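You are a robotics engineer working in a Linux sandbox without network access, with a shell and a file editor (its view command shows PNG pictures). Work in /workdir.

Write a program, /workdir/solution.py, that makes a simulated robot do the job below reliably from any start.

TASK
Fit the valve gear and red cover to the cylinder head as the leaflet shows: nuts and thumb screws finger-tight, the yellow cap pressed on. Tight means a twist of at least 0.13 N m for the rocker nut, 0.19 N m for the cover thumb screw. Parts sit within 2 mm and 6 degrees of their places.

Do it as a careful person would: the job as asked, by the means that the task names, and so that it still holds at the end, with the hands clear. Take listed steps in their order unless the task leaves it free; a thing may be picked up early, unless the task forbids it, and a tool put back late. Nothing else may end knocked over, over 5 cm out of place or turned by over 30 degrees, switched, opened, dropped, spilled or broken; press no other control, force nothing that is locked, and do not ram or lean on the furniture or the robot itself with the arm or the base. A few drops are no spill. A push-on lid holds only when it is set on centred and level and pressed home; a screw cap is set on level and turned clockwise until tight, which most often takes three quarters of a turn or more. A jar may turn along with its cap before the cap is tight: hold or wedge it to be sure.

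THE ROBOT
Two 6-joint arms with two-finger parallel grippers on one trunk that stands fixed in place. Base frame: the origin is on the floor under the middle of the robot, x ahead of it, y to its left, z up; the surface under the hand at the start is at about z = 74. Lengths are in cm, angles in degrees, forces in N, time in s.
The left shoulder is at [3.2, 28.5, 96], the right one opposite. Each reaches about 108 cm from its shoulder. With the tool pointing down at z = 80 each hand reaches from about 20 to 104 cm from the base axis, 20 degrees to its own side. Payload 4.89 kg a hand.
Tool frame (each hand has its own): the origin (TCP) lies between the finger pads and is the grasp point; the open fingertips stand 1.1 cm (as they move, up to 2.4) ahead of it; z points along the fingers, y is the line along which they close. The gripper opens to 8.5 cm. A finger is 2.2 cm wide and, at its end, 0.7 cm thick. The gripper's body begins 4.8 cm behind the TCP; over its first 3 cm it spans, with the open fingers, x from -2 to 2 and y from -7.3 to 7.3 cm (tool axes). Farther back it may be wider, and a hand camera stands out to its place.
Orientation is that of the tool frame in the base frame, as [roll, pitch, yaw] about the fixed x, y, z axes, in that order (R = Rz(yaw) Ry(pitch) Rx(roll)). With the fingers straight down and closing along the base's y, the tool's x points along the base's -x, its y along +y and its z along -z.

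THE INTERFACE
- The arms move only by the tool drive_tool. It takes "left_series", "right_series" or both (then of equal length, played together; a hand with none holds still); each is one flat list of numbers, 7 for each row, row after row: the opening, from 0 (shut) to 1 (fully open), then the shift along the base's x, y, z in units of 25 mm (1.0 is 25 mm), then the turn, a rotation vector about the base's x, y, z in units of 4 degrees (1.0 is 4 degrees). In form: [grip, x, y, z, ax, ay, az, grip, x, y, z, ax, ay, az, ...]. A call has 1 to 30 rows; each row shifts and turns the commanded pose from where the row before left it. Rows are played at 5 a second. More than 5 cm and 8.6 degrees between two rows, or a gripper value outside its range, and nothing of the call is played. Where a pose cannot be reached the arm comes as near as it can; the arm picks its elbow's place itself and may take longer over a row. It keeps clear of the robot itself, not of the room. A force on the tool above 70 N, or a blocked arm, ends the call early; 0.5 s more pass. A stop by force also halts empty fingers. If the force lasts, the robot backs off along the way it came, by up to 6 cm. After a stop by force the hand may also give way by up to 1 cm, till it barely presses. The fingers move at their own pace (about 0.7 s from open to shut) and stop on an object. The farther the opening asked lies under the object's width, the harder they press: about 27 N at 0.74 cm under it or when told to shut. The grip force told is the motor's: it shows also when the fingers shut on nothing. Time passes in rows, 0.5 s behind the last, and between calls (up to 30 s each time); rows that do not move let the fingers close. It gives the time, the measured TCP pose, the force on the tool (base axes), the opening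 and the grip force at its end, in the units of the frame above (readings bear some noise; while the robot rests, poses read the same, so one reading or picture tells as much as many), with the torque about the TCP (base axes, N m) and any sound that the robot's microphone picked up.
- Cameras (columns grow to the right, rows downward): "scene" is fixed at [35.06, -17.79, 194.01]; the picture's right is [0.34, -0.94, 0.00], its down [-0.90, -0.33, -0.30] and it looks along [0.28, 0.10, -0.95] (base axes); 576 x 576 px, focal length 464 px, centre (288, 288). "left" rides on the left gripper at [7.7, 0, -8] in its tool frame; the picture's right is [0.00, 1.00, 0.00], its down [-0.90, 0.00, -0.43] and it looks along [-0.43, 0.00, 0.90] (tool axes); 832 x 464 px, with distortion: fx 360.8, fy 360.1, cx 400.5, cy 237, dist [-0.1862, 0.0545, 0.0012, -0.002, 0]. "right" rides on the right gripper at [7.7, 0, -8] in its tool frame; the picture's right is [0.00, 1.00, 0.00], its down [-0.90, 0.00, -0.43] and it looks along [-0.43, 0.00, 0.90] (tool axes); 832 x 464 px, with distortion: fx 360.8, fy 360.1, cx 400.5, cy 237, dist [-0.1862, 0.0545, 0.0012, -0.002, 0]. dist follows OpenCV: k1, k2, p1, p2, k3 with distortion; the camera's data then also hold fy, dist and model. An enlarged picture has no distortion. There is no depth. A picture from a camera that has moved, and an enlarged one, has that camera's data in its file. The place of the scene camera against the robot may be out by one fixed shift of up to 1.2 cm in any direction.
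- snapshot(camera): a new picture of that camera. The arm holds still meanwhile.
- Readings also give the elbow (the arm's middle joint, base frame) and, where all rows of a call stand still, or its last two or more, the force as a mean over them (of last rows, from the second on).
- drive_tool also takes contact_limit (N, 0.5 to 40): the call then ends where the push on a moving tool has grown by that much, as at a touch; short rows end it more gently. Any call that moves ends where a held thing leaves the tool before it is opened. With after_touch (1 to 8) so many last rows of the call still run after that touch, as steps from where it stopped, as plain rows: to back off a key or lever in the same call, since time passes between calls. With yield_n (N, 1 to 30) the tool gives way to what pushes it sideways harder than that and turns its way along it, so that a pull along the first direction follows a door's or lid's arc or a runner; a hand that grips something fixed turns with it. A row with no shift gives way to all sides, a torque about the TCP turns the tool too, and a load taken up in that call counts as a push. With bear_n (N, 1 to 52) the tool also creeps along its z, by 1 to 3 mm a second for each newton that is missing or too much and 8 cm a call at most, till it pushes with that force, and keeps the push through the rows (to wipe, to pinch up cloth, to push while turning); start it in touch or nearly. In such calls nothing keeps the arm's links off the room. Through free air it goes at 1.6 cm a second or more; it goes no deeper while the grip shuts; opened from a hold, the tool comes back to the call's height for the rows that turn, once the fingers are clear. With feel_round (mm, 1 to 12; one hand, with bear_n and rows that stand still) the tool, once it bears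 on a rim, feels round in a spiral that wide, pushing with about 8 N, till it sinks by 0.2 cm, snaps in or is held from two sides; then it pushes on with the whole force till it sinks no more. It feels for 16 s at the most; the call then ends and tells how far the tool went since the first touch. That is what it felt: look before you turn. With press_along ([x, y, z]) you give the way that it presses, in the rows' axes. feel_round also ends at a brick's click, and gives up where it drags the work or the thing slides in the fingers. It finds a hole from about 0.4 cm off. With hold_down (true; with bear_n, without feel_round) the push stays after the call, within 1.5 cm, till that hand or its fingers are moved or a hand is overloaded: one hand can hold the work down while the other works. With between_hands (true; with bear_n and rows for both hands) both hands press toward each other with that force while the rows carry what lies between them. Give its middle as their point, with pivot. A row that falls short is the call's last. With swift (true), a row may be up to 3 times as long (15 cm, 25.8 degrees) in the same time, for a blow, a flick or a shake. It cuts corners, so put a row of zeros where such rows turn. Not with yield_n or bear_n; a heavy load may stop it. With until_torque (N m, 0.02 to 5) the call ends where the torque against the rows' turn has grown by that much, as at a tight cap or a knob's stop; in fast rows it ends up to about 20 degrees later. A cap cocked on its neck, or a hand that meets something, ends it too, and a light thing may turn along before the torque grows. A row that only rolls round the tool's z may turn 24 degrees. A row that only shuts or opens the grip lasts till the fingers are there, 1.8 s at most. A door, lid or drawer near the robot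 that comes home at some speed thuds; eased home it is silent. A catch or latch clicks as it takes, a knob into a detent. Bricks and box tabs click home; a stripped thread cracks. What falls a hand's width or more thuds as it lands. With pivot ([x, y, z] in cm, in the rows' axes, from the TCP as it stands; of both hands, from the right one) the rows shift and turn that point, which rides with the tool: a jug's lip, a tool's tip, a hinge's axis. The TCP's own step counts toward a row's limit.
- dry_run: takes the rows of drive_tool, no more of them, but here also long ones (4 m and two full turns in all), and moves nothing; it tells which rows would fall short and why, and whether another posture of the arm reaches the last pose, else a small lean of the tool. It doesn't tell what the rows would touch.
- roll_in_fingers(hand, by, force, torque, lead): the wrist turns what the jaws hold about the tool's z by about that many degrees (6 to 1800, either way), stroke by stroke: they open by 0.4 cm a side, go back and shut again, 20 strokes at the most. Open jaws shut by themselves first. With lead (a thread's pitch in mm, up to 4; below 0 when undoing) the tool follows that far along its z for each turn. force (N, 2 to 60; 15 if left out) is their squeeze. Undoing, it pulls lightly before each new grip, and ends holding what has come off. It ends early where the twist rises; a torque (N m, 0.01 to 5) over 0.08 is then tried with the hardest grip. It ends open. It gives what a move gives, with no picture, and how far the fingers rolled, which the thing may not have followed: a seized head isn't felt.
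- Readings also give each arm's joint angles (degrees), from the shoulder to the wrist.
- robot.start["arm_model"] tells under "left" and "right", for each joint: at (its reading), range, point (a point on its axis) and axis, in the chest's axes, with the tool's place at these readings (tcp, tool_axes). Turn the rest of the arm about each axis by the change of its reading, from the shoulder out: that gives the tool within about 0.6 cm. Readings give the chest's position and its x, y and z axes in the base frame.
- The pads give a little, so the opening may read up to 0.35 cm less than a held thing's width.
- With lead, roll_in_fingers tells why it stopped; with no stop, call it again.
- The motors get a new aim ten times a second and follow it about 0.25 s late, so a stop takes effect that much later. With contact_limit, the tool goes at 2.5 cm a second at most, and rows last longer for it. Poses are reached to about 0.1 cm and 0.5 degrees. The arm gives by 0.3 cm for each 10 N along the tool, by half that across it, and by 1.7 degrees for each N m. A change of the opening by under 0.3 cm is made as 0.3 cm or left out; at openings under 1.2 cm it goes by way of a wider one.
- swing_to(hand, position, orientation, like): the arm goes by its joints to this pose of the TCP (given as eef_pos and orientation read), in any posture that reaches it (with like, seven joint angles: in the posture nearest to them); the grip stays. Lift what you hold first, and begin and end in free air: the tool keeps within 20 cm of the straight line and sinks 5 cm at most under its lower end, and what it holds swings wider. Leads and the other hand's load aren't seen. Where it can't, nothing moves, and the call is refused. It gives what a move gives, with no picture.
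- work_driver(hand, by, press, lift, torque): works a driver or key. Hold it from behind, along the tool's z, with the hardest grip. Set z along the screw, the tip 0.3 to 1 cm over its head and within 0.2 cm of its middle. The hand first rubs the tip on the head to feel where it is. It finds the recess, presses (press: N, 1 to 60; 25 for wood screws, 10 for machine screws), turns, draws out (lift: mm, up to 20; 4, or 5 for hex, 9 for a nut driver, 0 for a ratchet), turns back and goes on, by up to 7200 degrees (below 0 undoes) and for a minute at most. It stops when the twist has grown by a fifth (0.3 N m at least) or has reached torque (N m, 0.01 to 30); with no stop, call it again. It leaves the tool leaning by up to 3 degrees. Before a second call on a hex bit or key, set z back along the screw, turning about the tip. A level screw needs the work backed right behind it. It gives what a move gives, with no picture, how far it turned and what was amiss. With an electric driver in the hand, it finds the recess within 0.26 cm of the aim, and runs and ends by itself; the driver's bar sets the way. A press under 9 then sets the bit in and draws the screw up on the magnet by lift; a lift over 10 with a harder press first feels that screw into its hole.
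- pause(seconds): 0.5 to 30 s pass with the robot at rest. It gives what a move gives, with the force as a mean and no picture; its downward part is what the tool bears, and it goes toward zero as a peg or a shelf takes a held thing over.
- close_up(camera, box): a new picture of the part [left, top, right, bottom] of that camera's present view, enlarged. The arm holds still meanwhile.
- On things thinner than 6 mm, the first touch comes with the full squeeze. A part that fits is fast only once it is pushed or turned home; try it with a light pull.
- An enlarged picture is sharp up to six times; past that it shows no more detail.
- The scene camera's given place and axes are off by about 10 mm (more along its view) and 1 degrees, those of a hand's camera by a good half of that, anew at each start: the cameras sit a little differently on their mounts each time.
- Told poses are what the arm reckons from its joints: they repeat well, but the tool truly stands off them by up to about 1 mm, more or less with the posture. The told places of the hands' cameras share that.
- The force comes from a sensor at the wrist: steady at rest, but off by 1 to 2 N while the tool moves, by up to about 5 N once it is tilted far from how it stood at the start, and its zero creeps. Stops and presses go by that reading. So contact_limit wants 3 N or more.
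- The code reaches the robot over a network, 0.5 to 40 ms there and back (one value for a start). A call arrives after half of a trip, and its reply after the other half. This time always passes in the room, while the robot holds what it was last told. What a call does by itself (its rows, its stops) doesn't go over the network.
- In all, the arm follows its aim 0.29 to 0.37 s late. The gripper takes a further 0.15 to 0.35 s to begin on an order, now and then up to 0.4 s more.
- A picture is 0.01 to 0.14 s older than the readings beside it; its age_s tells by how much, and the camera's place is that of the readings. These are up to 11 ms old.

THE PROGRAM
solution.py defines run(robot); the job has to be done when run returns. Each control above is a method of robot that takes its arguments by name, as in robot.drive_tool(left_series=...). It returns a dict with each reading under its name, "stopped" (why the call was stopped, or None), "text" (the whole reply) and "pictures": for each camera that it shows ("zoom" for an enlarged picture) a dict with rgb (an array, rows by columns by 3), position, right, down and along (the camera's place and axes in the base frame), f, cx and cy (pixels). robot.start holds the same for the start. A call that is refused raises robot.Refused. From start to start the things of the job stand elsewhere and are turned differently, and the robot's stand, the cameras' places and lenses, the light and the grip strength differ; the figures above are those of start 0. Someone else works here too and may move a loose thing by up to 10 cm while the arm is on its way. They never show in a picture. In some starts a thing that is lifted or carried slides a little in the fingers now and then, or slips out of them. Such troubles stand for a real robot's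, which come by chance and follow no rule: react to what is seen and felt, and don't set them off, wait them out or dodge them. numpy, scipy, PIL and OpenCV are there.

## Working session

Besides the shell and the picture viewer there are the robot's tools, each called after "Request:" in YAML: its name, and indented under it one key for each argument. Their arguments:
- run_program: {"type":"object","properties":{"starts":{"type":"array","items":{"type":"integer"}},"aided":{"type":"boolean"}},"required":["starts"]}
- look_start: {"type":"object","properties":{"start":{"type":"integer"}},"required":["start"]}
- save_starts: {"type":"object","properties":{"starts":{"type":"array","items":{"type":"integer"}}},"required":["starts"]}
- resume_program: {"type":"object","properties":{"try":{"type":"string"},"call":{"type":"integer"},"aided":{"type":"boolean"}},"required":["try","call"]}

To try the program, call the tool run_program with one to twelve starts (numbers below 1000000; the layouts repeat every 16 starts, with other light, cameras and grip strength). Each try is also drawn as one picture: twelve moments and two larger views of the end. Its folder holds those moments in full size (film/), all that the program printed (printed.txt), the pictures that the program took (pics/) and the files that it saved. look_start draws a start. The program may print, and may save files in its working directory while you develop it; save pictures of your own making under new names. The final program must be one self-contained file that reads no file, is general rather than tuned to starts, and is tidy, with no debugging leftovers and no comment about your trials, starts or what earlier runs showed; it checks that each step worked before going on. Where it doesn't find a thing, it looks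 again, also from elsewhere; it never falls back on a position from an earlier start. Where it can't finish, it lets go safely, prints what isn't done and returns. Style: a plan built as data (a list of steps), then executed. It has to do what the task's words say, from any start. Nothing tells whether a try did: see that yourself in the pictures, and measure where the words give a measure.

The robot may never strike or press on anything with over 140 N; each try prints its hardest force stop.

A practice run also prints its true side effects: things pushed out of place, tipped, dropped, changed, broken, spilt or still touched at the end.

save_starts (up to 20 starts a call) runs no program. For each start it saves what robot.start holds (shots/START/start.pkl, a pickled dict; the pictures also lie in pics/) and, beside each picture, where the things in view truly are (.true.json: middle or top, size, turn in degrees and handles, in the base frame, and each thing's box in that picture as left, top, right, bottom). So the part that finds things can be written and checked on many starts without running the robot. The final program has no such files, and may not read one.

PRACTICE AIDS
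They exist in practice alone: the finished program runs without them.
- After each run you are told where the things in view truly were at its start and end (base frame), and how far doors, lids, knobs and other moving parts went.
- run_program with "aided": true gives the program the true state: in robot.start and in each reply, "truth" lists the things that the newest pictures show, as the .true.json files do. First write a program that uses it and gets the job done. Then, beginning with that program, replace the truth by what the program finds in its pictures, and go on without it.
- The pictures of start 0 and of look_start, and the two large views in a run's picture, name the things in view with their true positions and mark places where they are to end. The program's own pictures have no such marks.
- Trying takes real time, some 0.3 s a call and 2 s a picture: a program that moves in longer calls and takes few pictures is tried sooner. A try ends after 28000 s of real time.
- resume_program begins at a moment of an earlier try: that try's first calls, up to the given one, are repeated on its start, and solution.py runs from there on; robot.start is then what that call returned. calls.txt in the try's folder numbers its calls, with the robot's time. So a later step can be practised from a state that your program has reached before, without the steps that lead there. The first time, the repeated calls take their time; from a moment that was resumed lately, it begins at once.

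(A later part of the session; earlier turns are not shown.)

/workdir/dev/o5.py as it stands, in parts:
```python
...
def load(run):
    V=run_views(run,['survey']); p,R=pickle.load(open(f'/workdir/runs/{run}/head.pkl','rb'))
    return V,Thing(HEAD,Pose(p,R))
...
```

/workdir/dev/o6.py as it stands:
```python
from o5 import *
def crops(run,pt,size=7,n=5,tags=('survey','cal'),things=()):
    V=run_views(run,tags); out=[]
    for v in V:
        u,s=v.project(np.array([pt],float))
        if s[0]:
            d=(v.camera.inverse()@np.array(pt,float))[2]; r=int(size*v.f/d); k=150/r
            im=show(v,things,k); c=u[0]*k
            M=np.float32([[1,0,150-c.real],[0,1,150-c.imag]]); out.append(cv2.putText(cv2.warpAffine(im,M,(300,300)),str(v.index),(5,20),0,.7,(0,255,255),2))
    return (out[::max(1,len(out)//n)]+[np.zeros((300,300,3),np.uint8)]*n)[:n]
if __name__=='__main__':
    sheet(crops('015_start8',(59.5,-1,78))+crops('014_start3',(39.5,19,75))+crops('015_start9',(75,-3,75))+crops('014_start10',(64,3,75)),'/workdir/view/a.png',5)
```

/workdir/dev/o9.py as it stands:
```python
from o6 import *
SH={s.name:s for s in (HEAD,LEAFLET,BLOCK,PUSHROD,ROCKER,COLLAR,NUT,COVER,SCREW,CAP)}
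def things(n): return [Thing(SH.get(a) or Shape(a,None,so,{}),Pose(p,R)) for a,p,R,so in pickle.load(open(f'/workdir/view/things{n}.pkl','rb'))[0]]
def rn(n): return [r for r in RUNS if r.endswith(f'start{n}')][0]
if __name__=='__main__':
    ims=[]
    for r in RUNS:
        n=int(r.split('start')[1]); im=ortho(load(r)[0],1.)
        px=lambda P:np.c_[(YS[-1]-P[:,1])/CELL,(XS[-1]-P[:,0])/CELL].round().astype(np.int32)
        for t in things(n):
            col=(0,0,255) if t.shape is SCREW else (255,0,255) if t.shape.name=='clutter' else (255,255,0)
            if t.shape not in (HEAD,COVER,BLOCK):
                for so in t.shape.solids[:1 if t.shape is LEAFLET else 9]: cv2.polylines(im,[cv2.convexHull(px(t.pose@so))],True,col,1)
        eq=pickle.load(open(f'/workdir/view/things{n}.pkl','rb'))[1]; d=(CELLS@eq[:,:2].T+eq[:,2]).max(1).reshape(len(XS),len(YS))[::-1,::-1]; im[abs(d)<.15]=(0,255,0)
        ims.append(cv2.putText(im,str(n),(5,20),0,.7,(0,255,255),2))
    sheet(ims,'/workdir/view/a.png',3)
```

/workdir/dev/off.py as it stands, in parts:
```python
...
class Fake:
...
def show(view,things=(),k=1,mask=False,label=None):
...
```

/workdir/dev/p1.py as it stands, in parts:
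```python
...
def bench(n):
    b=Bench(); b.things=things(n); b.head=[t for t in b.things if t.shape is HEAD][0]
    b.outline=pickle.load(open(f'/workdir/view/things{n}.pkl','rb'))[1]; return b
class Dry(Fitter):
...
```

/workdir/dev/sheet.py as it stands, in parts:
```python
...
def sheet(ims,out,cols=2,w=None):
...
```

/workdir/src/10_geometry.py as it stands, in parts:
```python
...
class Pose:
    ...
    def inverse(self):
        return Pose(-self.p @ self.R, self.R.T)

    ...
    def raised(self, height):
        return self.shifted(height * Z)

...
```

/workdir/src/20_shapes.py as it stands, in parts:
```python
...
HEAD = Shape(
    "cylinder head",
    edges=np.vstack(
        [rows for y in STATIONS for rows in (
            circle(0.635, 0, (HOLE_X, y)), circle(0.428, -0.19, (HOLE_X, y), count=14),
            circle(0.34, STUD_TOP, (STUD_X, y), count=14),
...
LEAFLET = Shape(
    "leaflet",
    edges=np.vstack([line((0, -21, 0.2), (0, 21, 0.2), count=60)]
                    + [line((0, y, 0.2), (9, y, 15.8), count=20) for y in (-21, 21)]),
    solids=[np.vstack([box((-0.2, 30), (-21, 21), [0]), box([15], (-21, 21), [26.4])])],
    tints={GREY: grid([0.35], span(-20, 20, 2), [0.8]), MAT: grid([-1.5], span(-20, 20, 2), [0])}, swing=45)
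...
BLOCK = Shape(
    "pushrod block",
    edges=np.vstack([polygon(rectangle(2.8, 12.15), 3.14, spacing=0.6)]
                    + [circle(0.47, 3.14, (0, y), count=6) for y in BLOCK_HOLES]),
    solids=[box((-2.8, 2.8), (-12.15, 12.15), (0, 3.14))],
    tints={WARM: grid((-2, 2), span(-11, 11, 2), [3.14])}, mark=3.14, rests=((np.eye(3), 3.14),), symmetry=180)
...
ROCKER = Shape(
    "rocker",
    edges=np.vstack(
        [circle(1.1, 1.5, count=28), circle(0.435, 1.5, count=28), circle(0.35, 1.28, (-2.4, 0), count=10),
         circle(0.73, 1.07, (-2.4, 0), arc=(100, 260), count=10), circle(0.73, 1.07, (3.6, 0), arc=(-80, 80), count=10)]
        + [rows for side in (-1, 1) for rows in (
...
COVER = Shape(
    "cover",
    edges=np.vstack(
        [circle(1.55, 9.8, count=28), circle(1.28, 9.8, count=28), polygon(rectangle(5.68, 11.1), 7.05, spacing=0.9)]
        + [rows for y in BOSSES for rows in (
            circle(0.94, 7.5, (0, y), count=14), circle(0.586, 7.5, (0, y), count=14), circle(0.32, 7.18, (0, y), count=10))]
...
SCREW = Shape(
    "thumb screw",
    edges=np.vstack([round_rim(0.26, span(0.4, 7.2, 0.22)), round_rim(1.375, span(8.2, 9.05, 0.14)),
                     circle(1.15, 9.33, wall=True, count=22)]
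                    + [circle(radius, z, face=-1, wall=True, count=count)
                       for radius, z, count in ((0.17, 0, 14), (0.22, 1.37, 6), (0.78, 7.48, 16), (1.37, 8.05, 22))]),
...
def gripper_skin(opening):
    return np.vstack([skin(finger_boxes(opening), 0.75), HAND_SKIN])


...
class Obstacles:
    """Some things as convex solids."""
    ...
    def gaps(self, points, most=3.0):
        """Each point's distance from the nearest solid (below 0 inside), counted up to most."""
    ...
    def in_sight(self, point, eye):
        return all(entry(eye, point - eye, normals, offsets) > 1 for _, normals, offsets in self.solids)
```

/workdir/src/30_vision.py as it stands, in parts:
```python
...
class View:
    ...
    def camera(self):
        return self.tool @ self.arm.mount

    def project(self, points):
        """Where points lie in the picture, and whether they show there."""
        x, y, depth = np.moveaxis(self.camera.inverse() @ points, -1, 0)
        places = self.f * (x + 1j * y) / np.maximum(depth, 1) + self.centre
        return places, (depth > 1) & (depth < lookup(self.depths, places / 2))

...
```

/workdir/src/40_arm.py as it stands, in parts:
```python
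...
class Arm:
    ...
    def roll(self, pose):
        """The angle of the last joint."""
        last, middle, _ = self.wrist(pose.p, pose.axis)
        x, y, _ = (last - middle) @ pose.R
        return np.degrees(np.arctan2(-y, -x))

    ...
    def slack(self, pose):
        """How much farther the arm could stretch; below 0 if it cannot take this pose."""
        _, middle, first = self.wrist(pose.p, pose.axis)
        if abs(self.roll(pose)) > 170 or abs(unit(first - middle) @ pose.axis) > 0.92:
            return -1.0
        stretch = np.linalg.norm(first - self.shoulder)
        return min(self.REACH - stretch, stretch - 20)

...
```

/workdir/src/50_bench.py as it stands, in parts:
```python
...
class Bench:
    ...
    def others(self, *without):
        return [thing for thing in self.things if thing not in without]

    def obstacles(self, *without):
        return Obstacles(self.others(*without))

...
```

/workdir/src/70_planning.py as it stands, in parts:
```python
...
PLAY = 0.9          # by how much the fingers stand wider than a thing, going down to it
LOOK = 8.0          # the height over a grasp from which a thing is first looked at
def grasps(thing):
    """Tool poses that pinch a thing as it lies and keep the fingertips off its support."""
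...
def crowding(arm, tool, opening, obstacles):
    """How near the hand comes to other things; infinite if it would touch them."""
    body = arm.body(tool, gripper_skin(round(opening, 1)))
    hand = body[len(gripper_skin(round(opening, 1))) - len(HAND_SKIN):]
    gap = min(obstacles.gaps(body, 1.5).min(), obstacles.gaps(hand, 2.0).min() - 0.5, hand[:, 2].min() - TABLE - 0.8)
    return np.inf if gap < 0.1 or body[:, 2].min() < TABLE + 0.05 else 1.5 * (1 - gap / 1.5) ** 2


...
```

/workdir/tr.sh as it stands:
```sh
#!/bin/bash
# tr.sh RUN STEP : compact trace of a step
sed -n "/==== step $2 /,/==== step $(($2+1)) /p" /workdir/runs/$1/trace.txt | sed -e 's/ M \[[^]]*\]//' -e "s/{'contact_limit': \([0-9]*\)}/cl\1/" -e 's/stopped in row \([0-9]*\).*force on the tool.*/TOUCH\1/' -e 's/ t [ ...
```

```bash
cd /workdir && ./tr.sh 020_start6 0 | grep -E "fit |load|view" | cut -c1-140 | head -64
```

```text
 view 39 sight
 fit thumb screw [87.96 17.42 74.18] yaw 54.6 axis [0.57 0.81 0.15] moved [-0. 0.06 0. ] edges 0.47
 fit thumb screw [87.86 17.53 74.18] yaw 53.6 axis [0.59 0.8 0.15] moved [-0.1 0.1 0. ] edges 0.47
 view 40 sight
 fit thumb screw [87.93 17.62 74.18] yaw 57.6 axis [0.53 0.84 0.15] moved [ 0.16 -0.16 0. ] edges 0.62
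 fit thumb screw [87.92 17.62 74.2 ] yaw 57.7 axis [0.53 0.84 0.14] moved [-0.01 -0. 0.02] edges 0.62
 view 41 sight
 fit thumb screw [87.92 17.65 74.2 ] yaw 57.6 axis [0.53 0.84 0.14] moved [-0.01 -0.03 0. ] edges 0.58
 fit thumb screw [87.92 17.63 74.2 ] yaw 57.7 axis [0.53 0.84 0.15] moved [ 0. -0.03 -0. ] edges 0.61
 view 42 sight_load
 fit thumb screw [87.86 17.66 78.2 ] yaw 57.7 axis [0.53 0.84 0.14] moved [-0.01 0.01 -0.02] edges 0.53
 load [0.09 0. 1.32] shift [0. 0. 0.] turn [-0. -0.1 0.1]
 view 43 sight_load
 fit thumb screw [41.78 8.74 77.01] yaw -30.0 axis [ 0.86 -0.49 0.14] moved [-0.02 -0.02 -0.02] edges 0.51
 load [ 0.09 -0.02 1.33] shift [ 0.01 -0.03 0.01] turn [ 0. -0.1 -0. ]
 view 44 sight
 fit thumb screw [42.2 8.6 74.22] yaw -30.6 axis [ 0.85 -0.5 0.14] moved [0.04 0.05 0. ] edges 0.55
 fit thumb screw [42.2 8.6 74.22] yaw -30.6 axis [ 0.85 -0.5 0.14] moved [-0. -0. 0.] edges 0.55
 view 45 sight
 fit thumb screw [42.25 8.62 74.22] yaw -30.7 axis [ 0.85 -0.51 0.14] moved [-0.05 0.02 0. ] edges 0.54
 fit thumb screw [42.21 8.6 74.14] yaw -30.6 axis [ 0.85 -0.5 0.15] moved [-0.04 -0.02 -0.08] edges 0.55
 view 46 sight
 fit thumb screw [41.86 8.87 74.14] yaw -31.1 axis [ 0.85 -0.51 0.15] moved [-0.09 0.08 0. ] edges 0.59
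 fit thumb screw [41.82 8.86 74.19] yaw -30.8 axis [ 0.85 -0.51 0.14] moved [-0.03 -0. 0.05] edges 0.63
 view 47 sight_load
 fit thumb screw [41.79 8.84 78.13] yaw -30.7 axis [ 0.85 -0.51 0.15] moved [0.03 0.04 0.03] edges 0.56
 load [ 0.47 -0.01 1.12] shift [-0.01 -0.01 -0. ] turn [-0. 0.2 0.4]
 view 48 sight_load
 fit thumb screw [41.75 6.8 77.01] yaw -30.3 axis [ 0.85 -0.5 0.15] moved [0. 0.01 0.01] edges 0.55
 load [ 0.47 -0.01 1.12] shift [-0. -0.01 -0. ] turn [-0. 0.1 0.1]
 view 49 sight
 fit thumb screw [41.73 6.8 74.22] yaw -30.3 axis [ 0.85 -0.5 0.14] moved [0.11 0.07 0. ] edges 0.65
 fit thumb screw [41.74 6.8 74.22] yaw -30.4 axis [ 0.85 -0.5 0.14] moved [0. 0. 0.] edges 0.66
 view 50 sight
 fit thumb screw [41.72 6.81 74.22] yaw -30.3 axis [ 0.85 -0.5 0.14] moved [0.05 0.02 0. ] edges 0.65
 fit thumb screw [41.73 6.8 74.24] yaw -30.4 axis [ 0.85 -0.5 0.14] moved [ 0.01 -0. 0.02] edges 0.65
 view 51 sight
 fit thumb screw [41.72 6.82 74.24] yaw -30.4 axis [ 0.85 -0.5 0.14] moved [0.09 0.02 0. ] edges 0.55
 fit thumb screw [41.72 6.81 74.24] yaw -30.4 axis [ 0.85 -0.5 0.14] moved [ 0. -0.01 0. ] edges 0.62
 view 52 sight_load
 fit thumb screw [41.72 6.84 78.15] yaw -30.3 axis [ 0.85 -0.5 0.14] moved [-0.01 -0.02 -0. ] edges 0.53
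 load [ 0.06 -0.02 1.1 ] shift [ 0. -0.02 0. ] turn [ 0. -0. -0.1]
 view 53 sight_load
 fit thumb screw [41.78 4.8 77.03] yaw -30.3 axis [ 0.85 -0.5 0.15] moved [-0.01 -0.02 -0.02] edges 0.54
 load [ 0.06 -0.03 1.09] shift [-0. -0.02 -0. ] turn [ 0. -0.1 -0. ]
 view 54 sight
 fit thumb screw [42.21 4.61 74.22] yaw -30.2 axis [ 0.86 -0.5 0.14] moved [0.08 0.11 0. ] edges 0.54
 fit thumb screw [42.21 4.61 74.22] yaw -30.1 axis [ 0.86 -0.5 0.14] moved [-0. -0. 0.] edges 0.54
 view 55 sight
 fit thumb screw [42.26 4.61 74.22] yaw -30.3 axis [ 0.85 -0.5 0.14] moved [0.02 0.12 0. ] edges 0.54
 fit thumb screw [42.25 4.61 74.16] yaw -30.3 axis [ 0.85 -0.5 0.15] moved [-0.01 -0.01 -0.06] edges 0.53
 view 56 sight
 fit thumb screw [41.85 4.86 74.16] yaw -30.5 axis [ 0.85 -0.5 0.15] moved [-0.08 0.15 0. ] edges 0.59
 fit thumb screw [41.85 4.85 74.2 ] yaw -30.4 axis [ 0.85 -0.5 0.14] moved [-0. -0.01 0.04] edges 0.61
 view 57 sight_load
 fit thumb screw [41.84 4.87 78.22] yaw -30.8 axis [ 0.85 -0.51 0.15] moved [ 0.02 0.05 -0.01] edges 0.54
 load [ 0.54 -0. 1.14] shift [ 0.01 -0. 0.01] turn [-0.1 -0. 0.4]
 view 58 sight_load
 fit thumb screw [41.45 4.67 77.12] yaw -28.8 axis [ 0.87 -0.48 0.14] moved [ 0.01 -0.05 0.08] edges 0.58
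 load [ 0.59 -0.01 1.11] shift [ 0.06 -0.01 -0.04] turn [ 0. 0.3 -1. ]
 view 59 sight
 fit thumb screw [42.04 4.53 74.22] yaw -29.9 axis [ 0.86 -0.49 0.14] moved [ 0.04 -0.01 0. ] edges 0.53
 fit thumb screw [42.04 4.53 74.22] yaw -29.9 axis [ 0.86 -0.49 0.14] moved [0. 0. 0.] edges 0.53
 view 60 sight
```

```bash
cd /workdir && grep -E "^(23[1-5]|24[0-4]) " runs/020_start1/trace.txt | cut -c1-600; cd dev; python v.py 020_start1 58-62 64 c3
```

```text
231 drive l 30 [ 0.    0.   -5.94] {'contact_limit': 5} -> [61.44, 1.99, 92.77] [-178.3, 39.2, 152.2] F [1.5, 0.8, -0.9] M [-0.14, 0.09, -0.19] w 2.62  t 629.7
232 drive l 17 [ 0.    0.   -3.36] {'contact_limit': 5} -> [61.36, 2.03, 91.09] [-178.3, 39.1, 152.2] F [1.2, 1.7, -3.1] M [-0.19, 0.05, -0.21] w 2.62 stopped in row 11 (left hand): the force on the tool changed t 632.4
233 drive l 5 [0. 0. 0.] {'bear_n': 8, 'press_along': [0.0, 0.0, -1.0], 'feel_round': 3} -> [61.15, 2.07, 90.4] [-178.6, 39.7, 151.6] F [2.6, 0.7, -1.6] M [-0.18, 0.02, -0.18] w 2.62 stopped in row 5 (left hand): it sank and bears again, or is the left tool went since the first touch: [-0.01, 0.01, -0.01] t 638.9
234 drive l 5 [ 0.  0. -1.] {'contact_limit': 5} -> [61.15, 2.07, 90.4] [-178.6, 39.7, 151.6] F [2.2, 0.2, -1.4] M [-0.18, 0.02, -0.15] w 2.62 stopped in row 3 (left hand): the force on the tool changed  t 640.0
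235 drive l 19 [0.  0.  8.3]  -> [61.18, 2.05, 98.72] [-178.6, 39.7, 151.6] F [2.1, 0.8, -2.6] M [-0.23, 0.03, -0.25] w 2.62  t 644.5
240 drive l 30 [ 0.    0.   -5.88] {'contact_limit': 5} -> [61.41, 1.83, 93.02] [-179.8, 37.3, 150.9] F [2.0, 4.0, -0.1] M [0.01, 0.02, -0.17] w 2.62  t 654.5
241 drive l 18 [ 0.    0.   -3.53] {'contact_limit': 5} -> [61.25, 1.99, 90.63] [-179.6, 36.3, 151.1] F [-1.1, 2.2, -1.5] M [-0.2, 0.1, -0.16] w 2.59 stopped in row 13 (left hand): the force on the tool passed  stops so far: 1, the hardest at 70 N t 657.6
242 drive l 5 [0. 0. 0.] {'bear_n': 8, 'press_along': [0.0, 0.0, -1.0], 'feel_round': 3} -> [61.25, 2.04, 90.61] [-179.8, 37.2, 147.3] F [1.5, 1.4, 0.9] M [-0.17, 0.02, -0.18] w 2.62  the left tool went since the first touch: [0.0, 0.06, -0.02] stops so far: 1, the hardest at 70 N t 674.9
243 drive l 6 [ 0.   0.  -1.1] {'contact_limit': 5} -> [61.25, 2.04, 90.61] [-179.8, 37.1, 147.3] F [2.3, 0.8, -1.3] M [-0.19, 0.0, -0.17] w 2.62 stopped in row 4 (left hand): the force on the tool changed  stops so far: 1, the hardest at 70 N t 676.1
244 drive l 19 [0.  0.  8.3]  -> [61.39, 1.92, 92.56] [-179.6, 35.4, 147.3] F [1.7, -0.2, -1.8] M [-0.1, 0.05, -0.11] w 0.0 stopped in row 11 (left hand): the force on the tool passed  stops so far: 2, the hardest at 70 N t 678.6
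```

View /workdir/view/a.png

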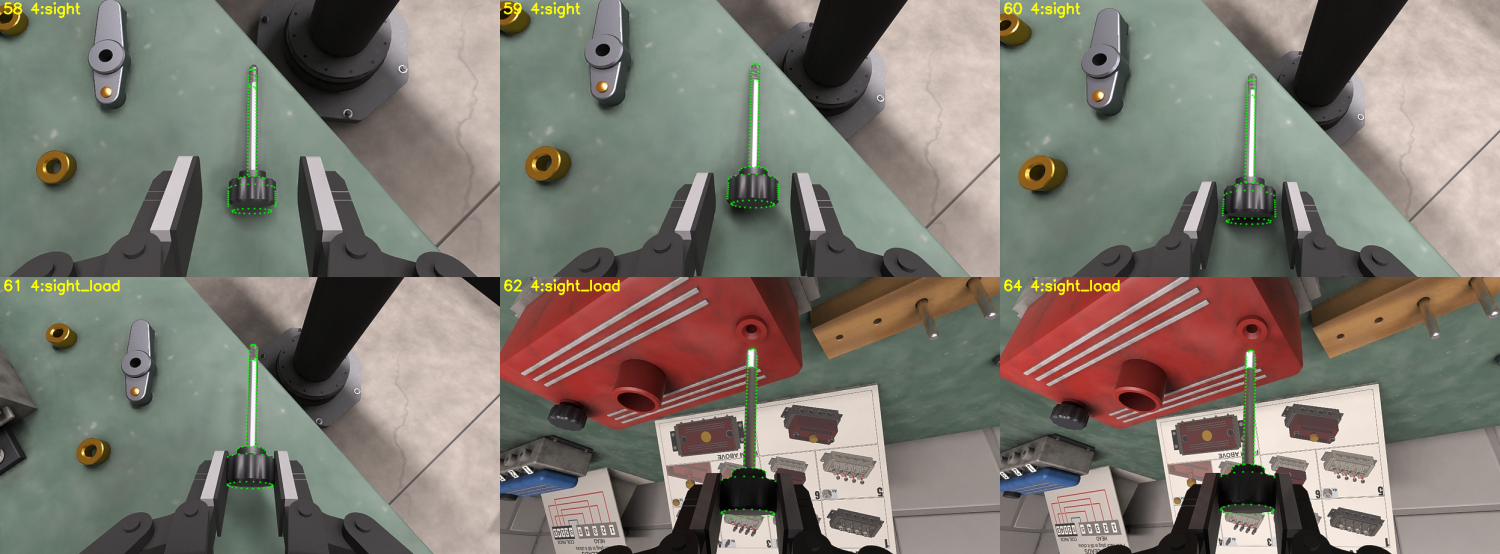

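```bash
cd /workdir && grep -h "heard" runs/0*/trace.txt | grep -o "heard: [a-z ,]*" | sort | uniq -c; grep -h "^inspect\|inspect " runs/018*/printed.txt runs/017*/printed.txt | head -30; python - <<'E'
import pickle
s=pickle.load(open('shots/0/start.pkl','rb')); print(s.keys())
E
export OMP_NUM_THREADS=1 OPENBLAS_NUM_THREADS=1; cd dev; (python p1.py 0 1 2 3 4 5 7 > /tmp/a.txt 2>&1 &) ; python p1.py 8 9 10 12 13 14 15 > /tmp/b.txt 2>&1; sleep 20; grep -hE "==|FAIL|LOOP|RELAY" /tmp/a.txt /tmp/b.txt | cut -c1-200
```

```text
      4 heard: snap t 
inspect rocker [-0.07 -0.    0.14] 0.2 [0.48 1.  ]
inspect rocker [-0.04 -0.02  0.16] -0.2 [0.47 1.  ]
inspect rocker [-0.09  0.02  0.15] 0.3 [0.48 1.  ]
inspect rocker [-0.06  0.02  0.14] 0.3 [0.46 1.  ]
inspect collar [0.   0.01 0.02] 0.0 [0.73 0.92]
inspect collar [ 0.06 -0.04  0.01] 0.0 [0.72 0.92]
inspect collar [ 0.02 -0.04  0.04] -0.0 [0.75 0.92]
inspect collar [ 0.04 -0.03  0.02] 0.0 [0.73 0.92]
inspect nut [0.03 0.02 0.06] -4.5 [0.46 1.  ]
inspect nut [0.02 0.02 0.05] -18.2 [0.5 1. ]
inspect nut [-0.    0.04  0.03] -2.2 [0.4 1. ]
inspect nut [-0.03  0.03  0.02] -5.7 [0.34 1.  ]
inspect cover [ 0.01 -0.01  0.01] -0.2 [0.9  0.84]
inspect pushrod [-0.17  0.02 -0.14] 0.0 [0.07 1.  ]
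inspect pushrod [0.02 0.01 0.03] 0.0 [0.27 0.93]
inspect pushrod [0.03 0.05 0.02] 0.0 [0.18 1.  ]
inspect pushrod [-0.04 -0.02 -0.01] 0.0 [0.19 1.  ]
inspect rocker [ 0.04 -0.01  0.16] 0.6 [0.52 1.  ]
dict_keys(['stopped', 'text', 'time_s', 'left_eef_pos', 'left_orientation', 'left_wrist_force', 'left_moment', 'left_grip_width', 'left_finger_force', 'left_joint angles', 'left_elbow', 'right_eef_pos', 'right_orientation', 'right_wrist_force', 'right_moment', 'right_grip_width', 'right_finger_force', 'right_joint angles', 'right_elbow', 'chest position', 'chest axes', 'pictures', 'arm_model'])
== 0 [66.95 -8.02 79.81]
RELAY nut          [ 76.9 -14.4  74.8] r lean 16 roll -1 pinch 1.7 at [-0.35  0.    2.01] -> lean 16 up 85 [ 70. -32.  74.] 0.6s
RELAY thumb screw  [59.1  5.2 75.4] r lean 0 roll -22 pinch 0.55 at [-0.   -0.    1.69] -> lean 1 up 91 [ 63. -34.  75.] 1.6s
FAIL there is no way to take a thumb screw [array([82.9, 18.5, 75.4])] 0.9s
== 1 [62.02 -7.99 79.73]
== 2 [67.03  2.03 79.83]
RELAY thumb screw  [71.9 20.7 75.4] l lean 0 roll -15 pinch 0.55 at [0.   0.   1.69] -> lean 1 up 81 [57. 30. 75.] 1.1s
== 3 [56.98 -3.02 79.8 ]
RELAY thumb screw  [37.2 21.  75.4] l lean 0 roll -35 pinch 2.7 at [-0.   -0.    1.13] -> lean 11 up 81 [44.  5. 75.] 0.8s
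== 4 [62.03  7.02 79.82]
== 5 [56.98 -8.   79.73]
RELAY thumb screw  [66.8 -9.7 75.5] r lean 30 roll 73 pinch 0.55 at [ 0.9  -0.    2.07] -> lean 0 up 89 [ 46. -35.  75.] 2.3s
== 7 [57.01 -8.   79.78]
RELAY rocker       [81.1 19.1 74.8] l lean 16 roll 51 pinch 2.4 at [0.   0.   2.04] -> lean 16 up 83 [53. 30. 74.] 0.2s
RELAY thumb screw  [66.9 -9.1 75.4] r lean 30 roll 79 pinch 0.55 at [-0.    0.    2.12] -> lean 1 up 87 [ 51. -36.  75.] 2.4s
RELAY thumb screw  [73.5 -2.4 75.4] l lean 0 roll 44 pinch 2.7 at [ 0.   -0.    1.13] -> lean 0 up 89 [49. 28. 75.] 1.0s
== 8 [66.98 -2.99 79.82]
FAIL no thumb screw is in sight [] 0.0s
== 9 [67.06  1.96 79.82]
RELAY rocker       [55.8 -4.6 74.8] r lean 40 roll 34 pinch 2.4 at [ 0.7 -0.   1.9] -> lean 40 up 83 [53.  0. 74.] 0.4s
FAIL there is no way to take a thumb screw [array([75.9,  1.1, 75.4]), array([75.3,  0.6, 77.2])] 4.9s
FAIL there is no way to take a thumb screw [array([75.9,  1.1, 75.4]), array([75.3,  0.6, 77.2])] 5.1s
== 10 [71.99 -8.07 79.79]
RELAY thumb screw  [92.9 25.6 75.4] l lean 8 roll -81 pinch 2.7 at [ 0.   -0.    1.27] -> lean 8 up 83 [63. 28. 75.] 0.6s
FAIL there is no way to take a rocker [array([103.4,  21. ,  74.8])] 0.1s
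FAIL there is no way to take a thumb screw [array([64.6,  6.1, 75.4])] 2.0s
== 12 [71.99 -3.04 79.76]
RELAY nut          [ 70.7 -33.   74.8] r lean 16 roll 33 pinch 1.7 at [ 0.35 -0.    2.01] -> lean 16 up 81 [ 58. -36.  74.] 0.8s
RELAY thumb screw  [62.8 -6.8 75.4] l lean 30 roll -56 pinch 0.55 at [-0.9  -0.    2.22] -> lean 2 up 89 [65. 28. 75.] 2.0s
== 13 [67.08 -7.95 79.91]
RELAY thumb screw  [78.  -5.7 75.5] r lean 15 roll 50 pinch 0.55 at [ 0.   -0.    1.81] -> lean 15 up 91 [ 61. -36.  75.] 1.9s
== 14 [61.96 -3.   79.76]
RELAY nut          [ 72.2 -10.3  74.8] r lean 16 roll -37 pinch 1.7 at [-0.35  0.    2.01] -> lean 16 up 89 [ 52. -28.  74.] 1.0s
RELAY cap          [71.2 -1.6 75.1] l lean 16 roll 21 pinch 4.5 at [-0.    0.    1.66] -> lean 16 up 91 [48. 20. 74.] 2.8s
== 15 [ 61.94 -13.08  79.76]
RELAY nut          [ 52.5 -20.3  74.8] r lean 8 roll -22 pinch 1.7 at [0.   0.   1.97] -> lean 8 up 85 [ 48. -34.  74.] 0.6s
RELAY thumb screw  [77.6 -6.2 75.5] r lean 8 roll -5 pinch 0.55 at [ 0.   -0.    1.84] -> lean 7 up 91 [ 43. -34.  75.] 1.2s
```

```bash
cd /workdir/dev && cat > q.py <<'E'
from o9 import *
ims=[]
for n,pt in ((9,(75.9,1.1,75.4)),(8,(61.3,-2.5,80)),(10,(64.6,6.1,75.4)),(0,(82.9,18.5,75.4)),(10,(103.4,21,74.8))):
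    V,_=load(rn(n)); pt=np.array(pt); T=[t for t in things(n) if t.shape in (SCREW,ROCKER)]
    ob=Obstacles([t for t in things(n) if t.shape in (HEAD,LEAFLET,BLOCK,COVER)])
    c=[]
    for v in V:
        u,s=v.project(pt[None])
        if s[0]: c.append((not ob.in_sight(pt+Z,v.camera.p),np.linalg.norm(v.camera.p-pt),v,u[0]))
    for _,d,v,u in sorted(c,key=lambda a:a[:2])[:2]:
        im=show(v,T,k=2); r=int(2*v.f*13/d); im=cv2.copyMakeBorder(im,r,r,r,r,0); x,y=int(2*u.real)+r,int(2*u.imag)+r
        ims.append(cv2.putText(cv2.resize(im[y-r:y+r,x-r:x+r],(500,500),interpolation=cv2.INTER_AREA),str(n),(5,25),0,1,(0,255,255),2))
sheet(ims,'/workdir/view/a.png',4)
E
python q.py
```

```text
(no output)
```

View /workdir/view/a.png

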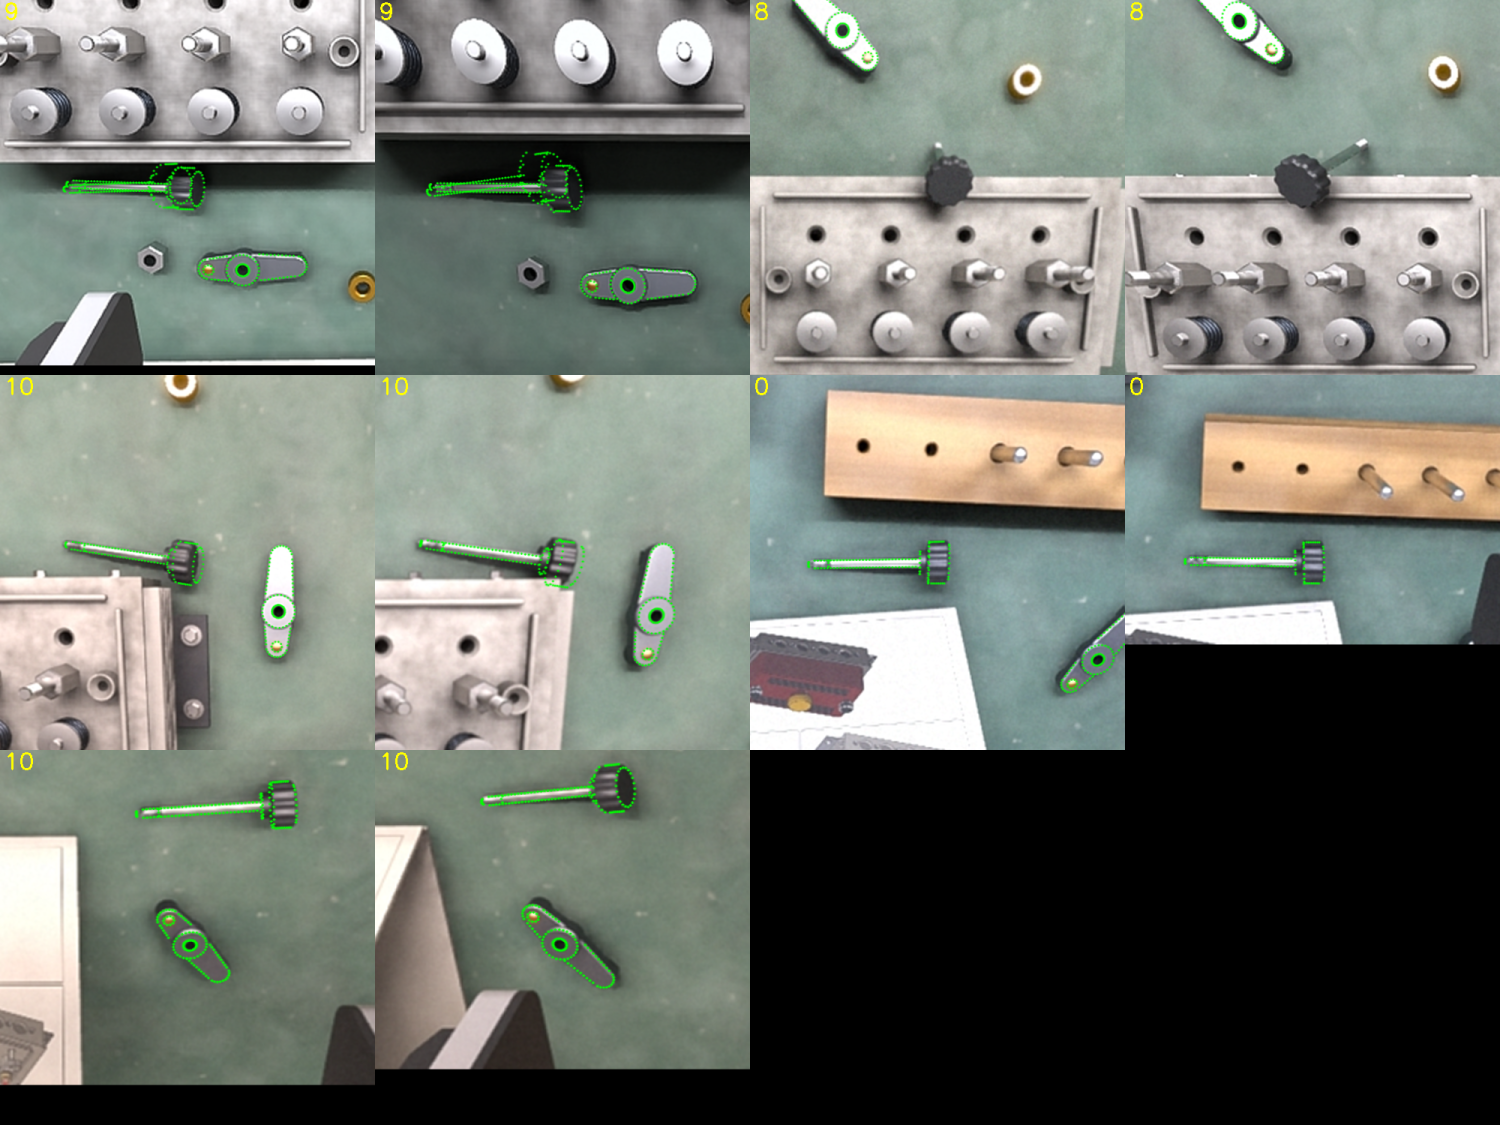

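```bash
cd /workdir/dev && cat > q.py <<'E'
from p1 import *
for n,pt in ((10,(103.4,21,74.8)),(0,(82.9,18.5,75.4))):
    f=Dry(Fake(n)); f.bench=b=bench(n); t=min(b.things,key=lambda t:np.linalg.norm(t.point-pt)); print(n,t.pose.yaw,t.pose.axis,[(u.shape.name,u.pose.p,round(u.pose.yaw)) for u in b.things if u.shape in (LEAFLET,BLOCK)])
    rows=[]
    for pinch,tool in grasps(t):
        for arm in f.arms[:1]:
            body=arm.body(tool,gripper_skin(round(pinch.width+PLAY,1)))
            g=min(((Obstacles([o]).gaps(body).min(),o.shape.name,Obstacles([o]).gaps(body).argmin()) for o in b.others(t)),key=lambda a:a[0])
            rows.append((min(arm.slack(tool),arm.slack(tool.raised(LOOK)),g[0]*3),pinch.width,tool.axis,round(arm.slack(tool),1),round(arm.slack(tool.raised(LOOK)),1),round(arm.roll(tool)),round(g[0],2),g[1],(tool.inverse()@body[g[2]]),crowding(arm,tool,pinch.width+PLAY,b.obstacles(t))))
    for r in sorted(rows,key=lambda r:-r[0])[:8]: print('  ',*r[1:])
E
python q.py
```

```text
10 39.185289046161685 [0. 0. 1.] [('leaflet', array([95.88, -7.77, 74.  ]), 0), ('pushrod block', array([82.89, 23.65, 74.  ]), -3)]
   2.4 [ 0.21  0.17 -0.96] -3.2 -3.8 46 -1.37 leaflet [ 2.3 -7.5 -8.7] inf
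   2.4 [ 0.21  0.17 -0.96] -3.2 -3.8 -134 -1.37 leaflet [-2.3  7.5 -8.7] inf
   2.4 [ 0.32  0.26 -0.91] -1.7 -2.1 46 -1.8 leaflet [ 2.3 -7.5 -8.7] inf
   2.4 [ 0.32  0.26 -0.91] -1.7 -2.1 -134 -1.8 leaflet [-2.3  7.5 -8.7] inf
   2.4 [ 0.11  0.09 -0.99] -5.3 -6.0 45 -0.59 leaflet [  2.3  -7.5 -10. ] inf
   2.4 [ 0.11  0.09 -0.99] -5.3 -6.0 -135 -0.59 leaflet [ -2.3   7.5 -10. ] inf
   2.4 [ 0.41  0.33 -0.85] -0.4 -0.6 45 -2.07 leaflet [ 2.3 -7.5 -7.4] inf
   2.4 [ 0.41  0.33 -0.85] -0.4 -0.6 -135 -2.07 leaflet [-2.3  7.5 -7.4] inf
0 91.98673492667886 [-0.03  0.99  0.13] [('leaflet', array([87.56, -0.85, 74.  ]), 4), ('pushrod block', array([76.33, 23.3 , 74.  ]), -3)]
   0.55 [-0.    0.14 -0.99] 9.6 8.5 104 0.12 leaflet [ 2.3 -7.5 -4.8] inf
   0.55 [-0.    0.14 -0.99] 9.6 8.5 -76 0.12 leaflet [-2.3  7.5 -4.8] inf
   2.7 [ 0.01 -0.28 -0.96] 14.0 13.1 94 0.09 leaflet [-0.  -7.5 -4.8] inf
   2.7 [ 0.01 -0.28 -0.96] 14.0 13.1 -86 0.09 leaflet [ 0.   7.5 -4.8] inf
   0.55 [ 0.  0. -1.] 10.9 9.9 101 0.09 leaflet [-2.3 -7.5 -4.8] inf
   0.55 [ 0.  0. -1.] 10.9 9.9 -79 0.09 leaflet [ 2.3  7.5 -4.8] inf
   2.7 [ 0.01 -0.41 -0.91] 14.8 14.0 92 0.09 leaflet [ 1.15 -7.5  -4.8 ] inf
   2.7 [ 0.01 -0.41 -0.91] 14.8 14.0 -88 0.09 leaflet [-1.15  7.5  -4.8 ] inf
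```

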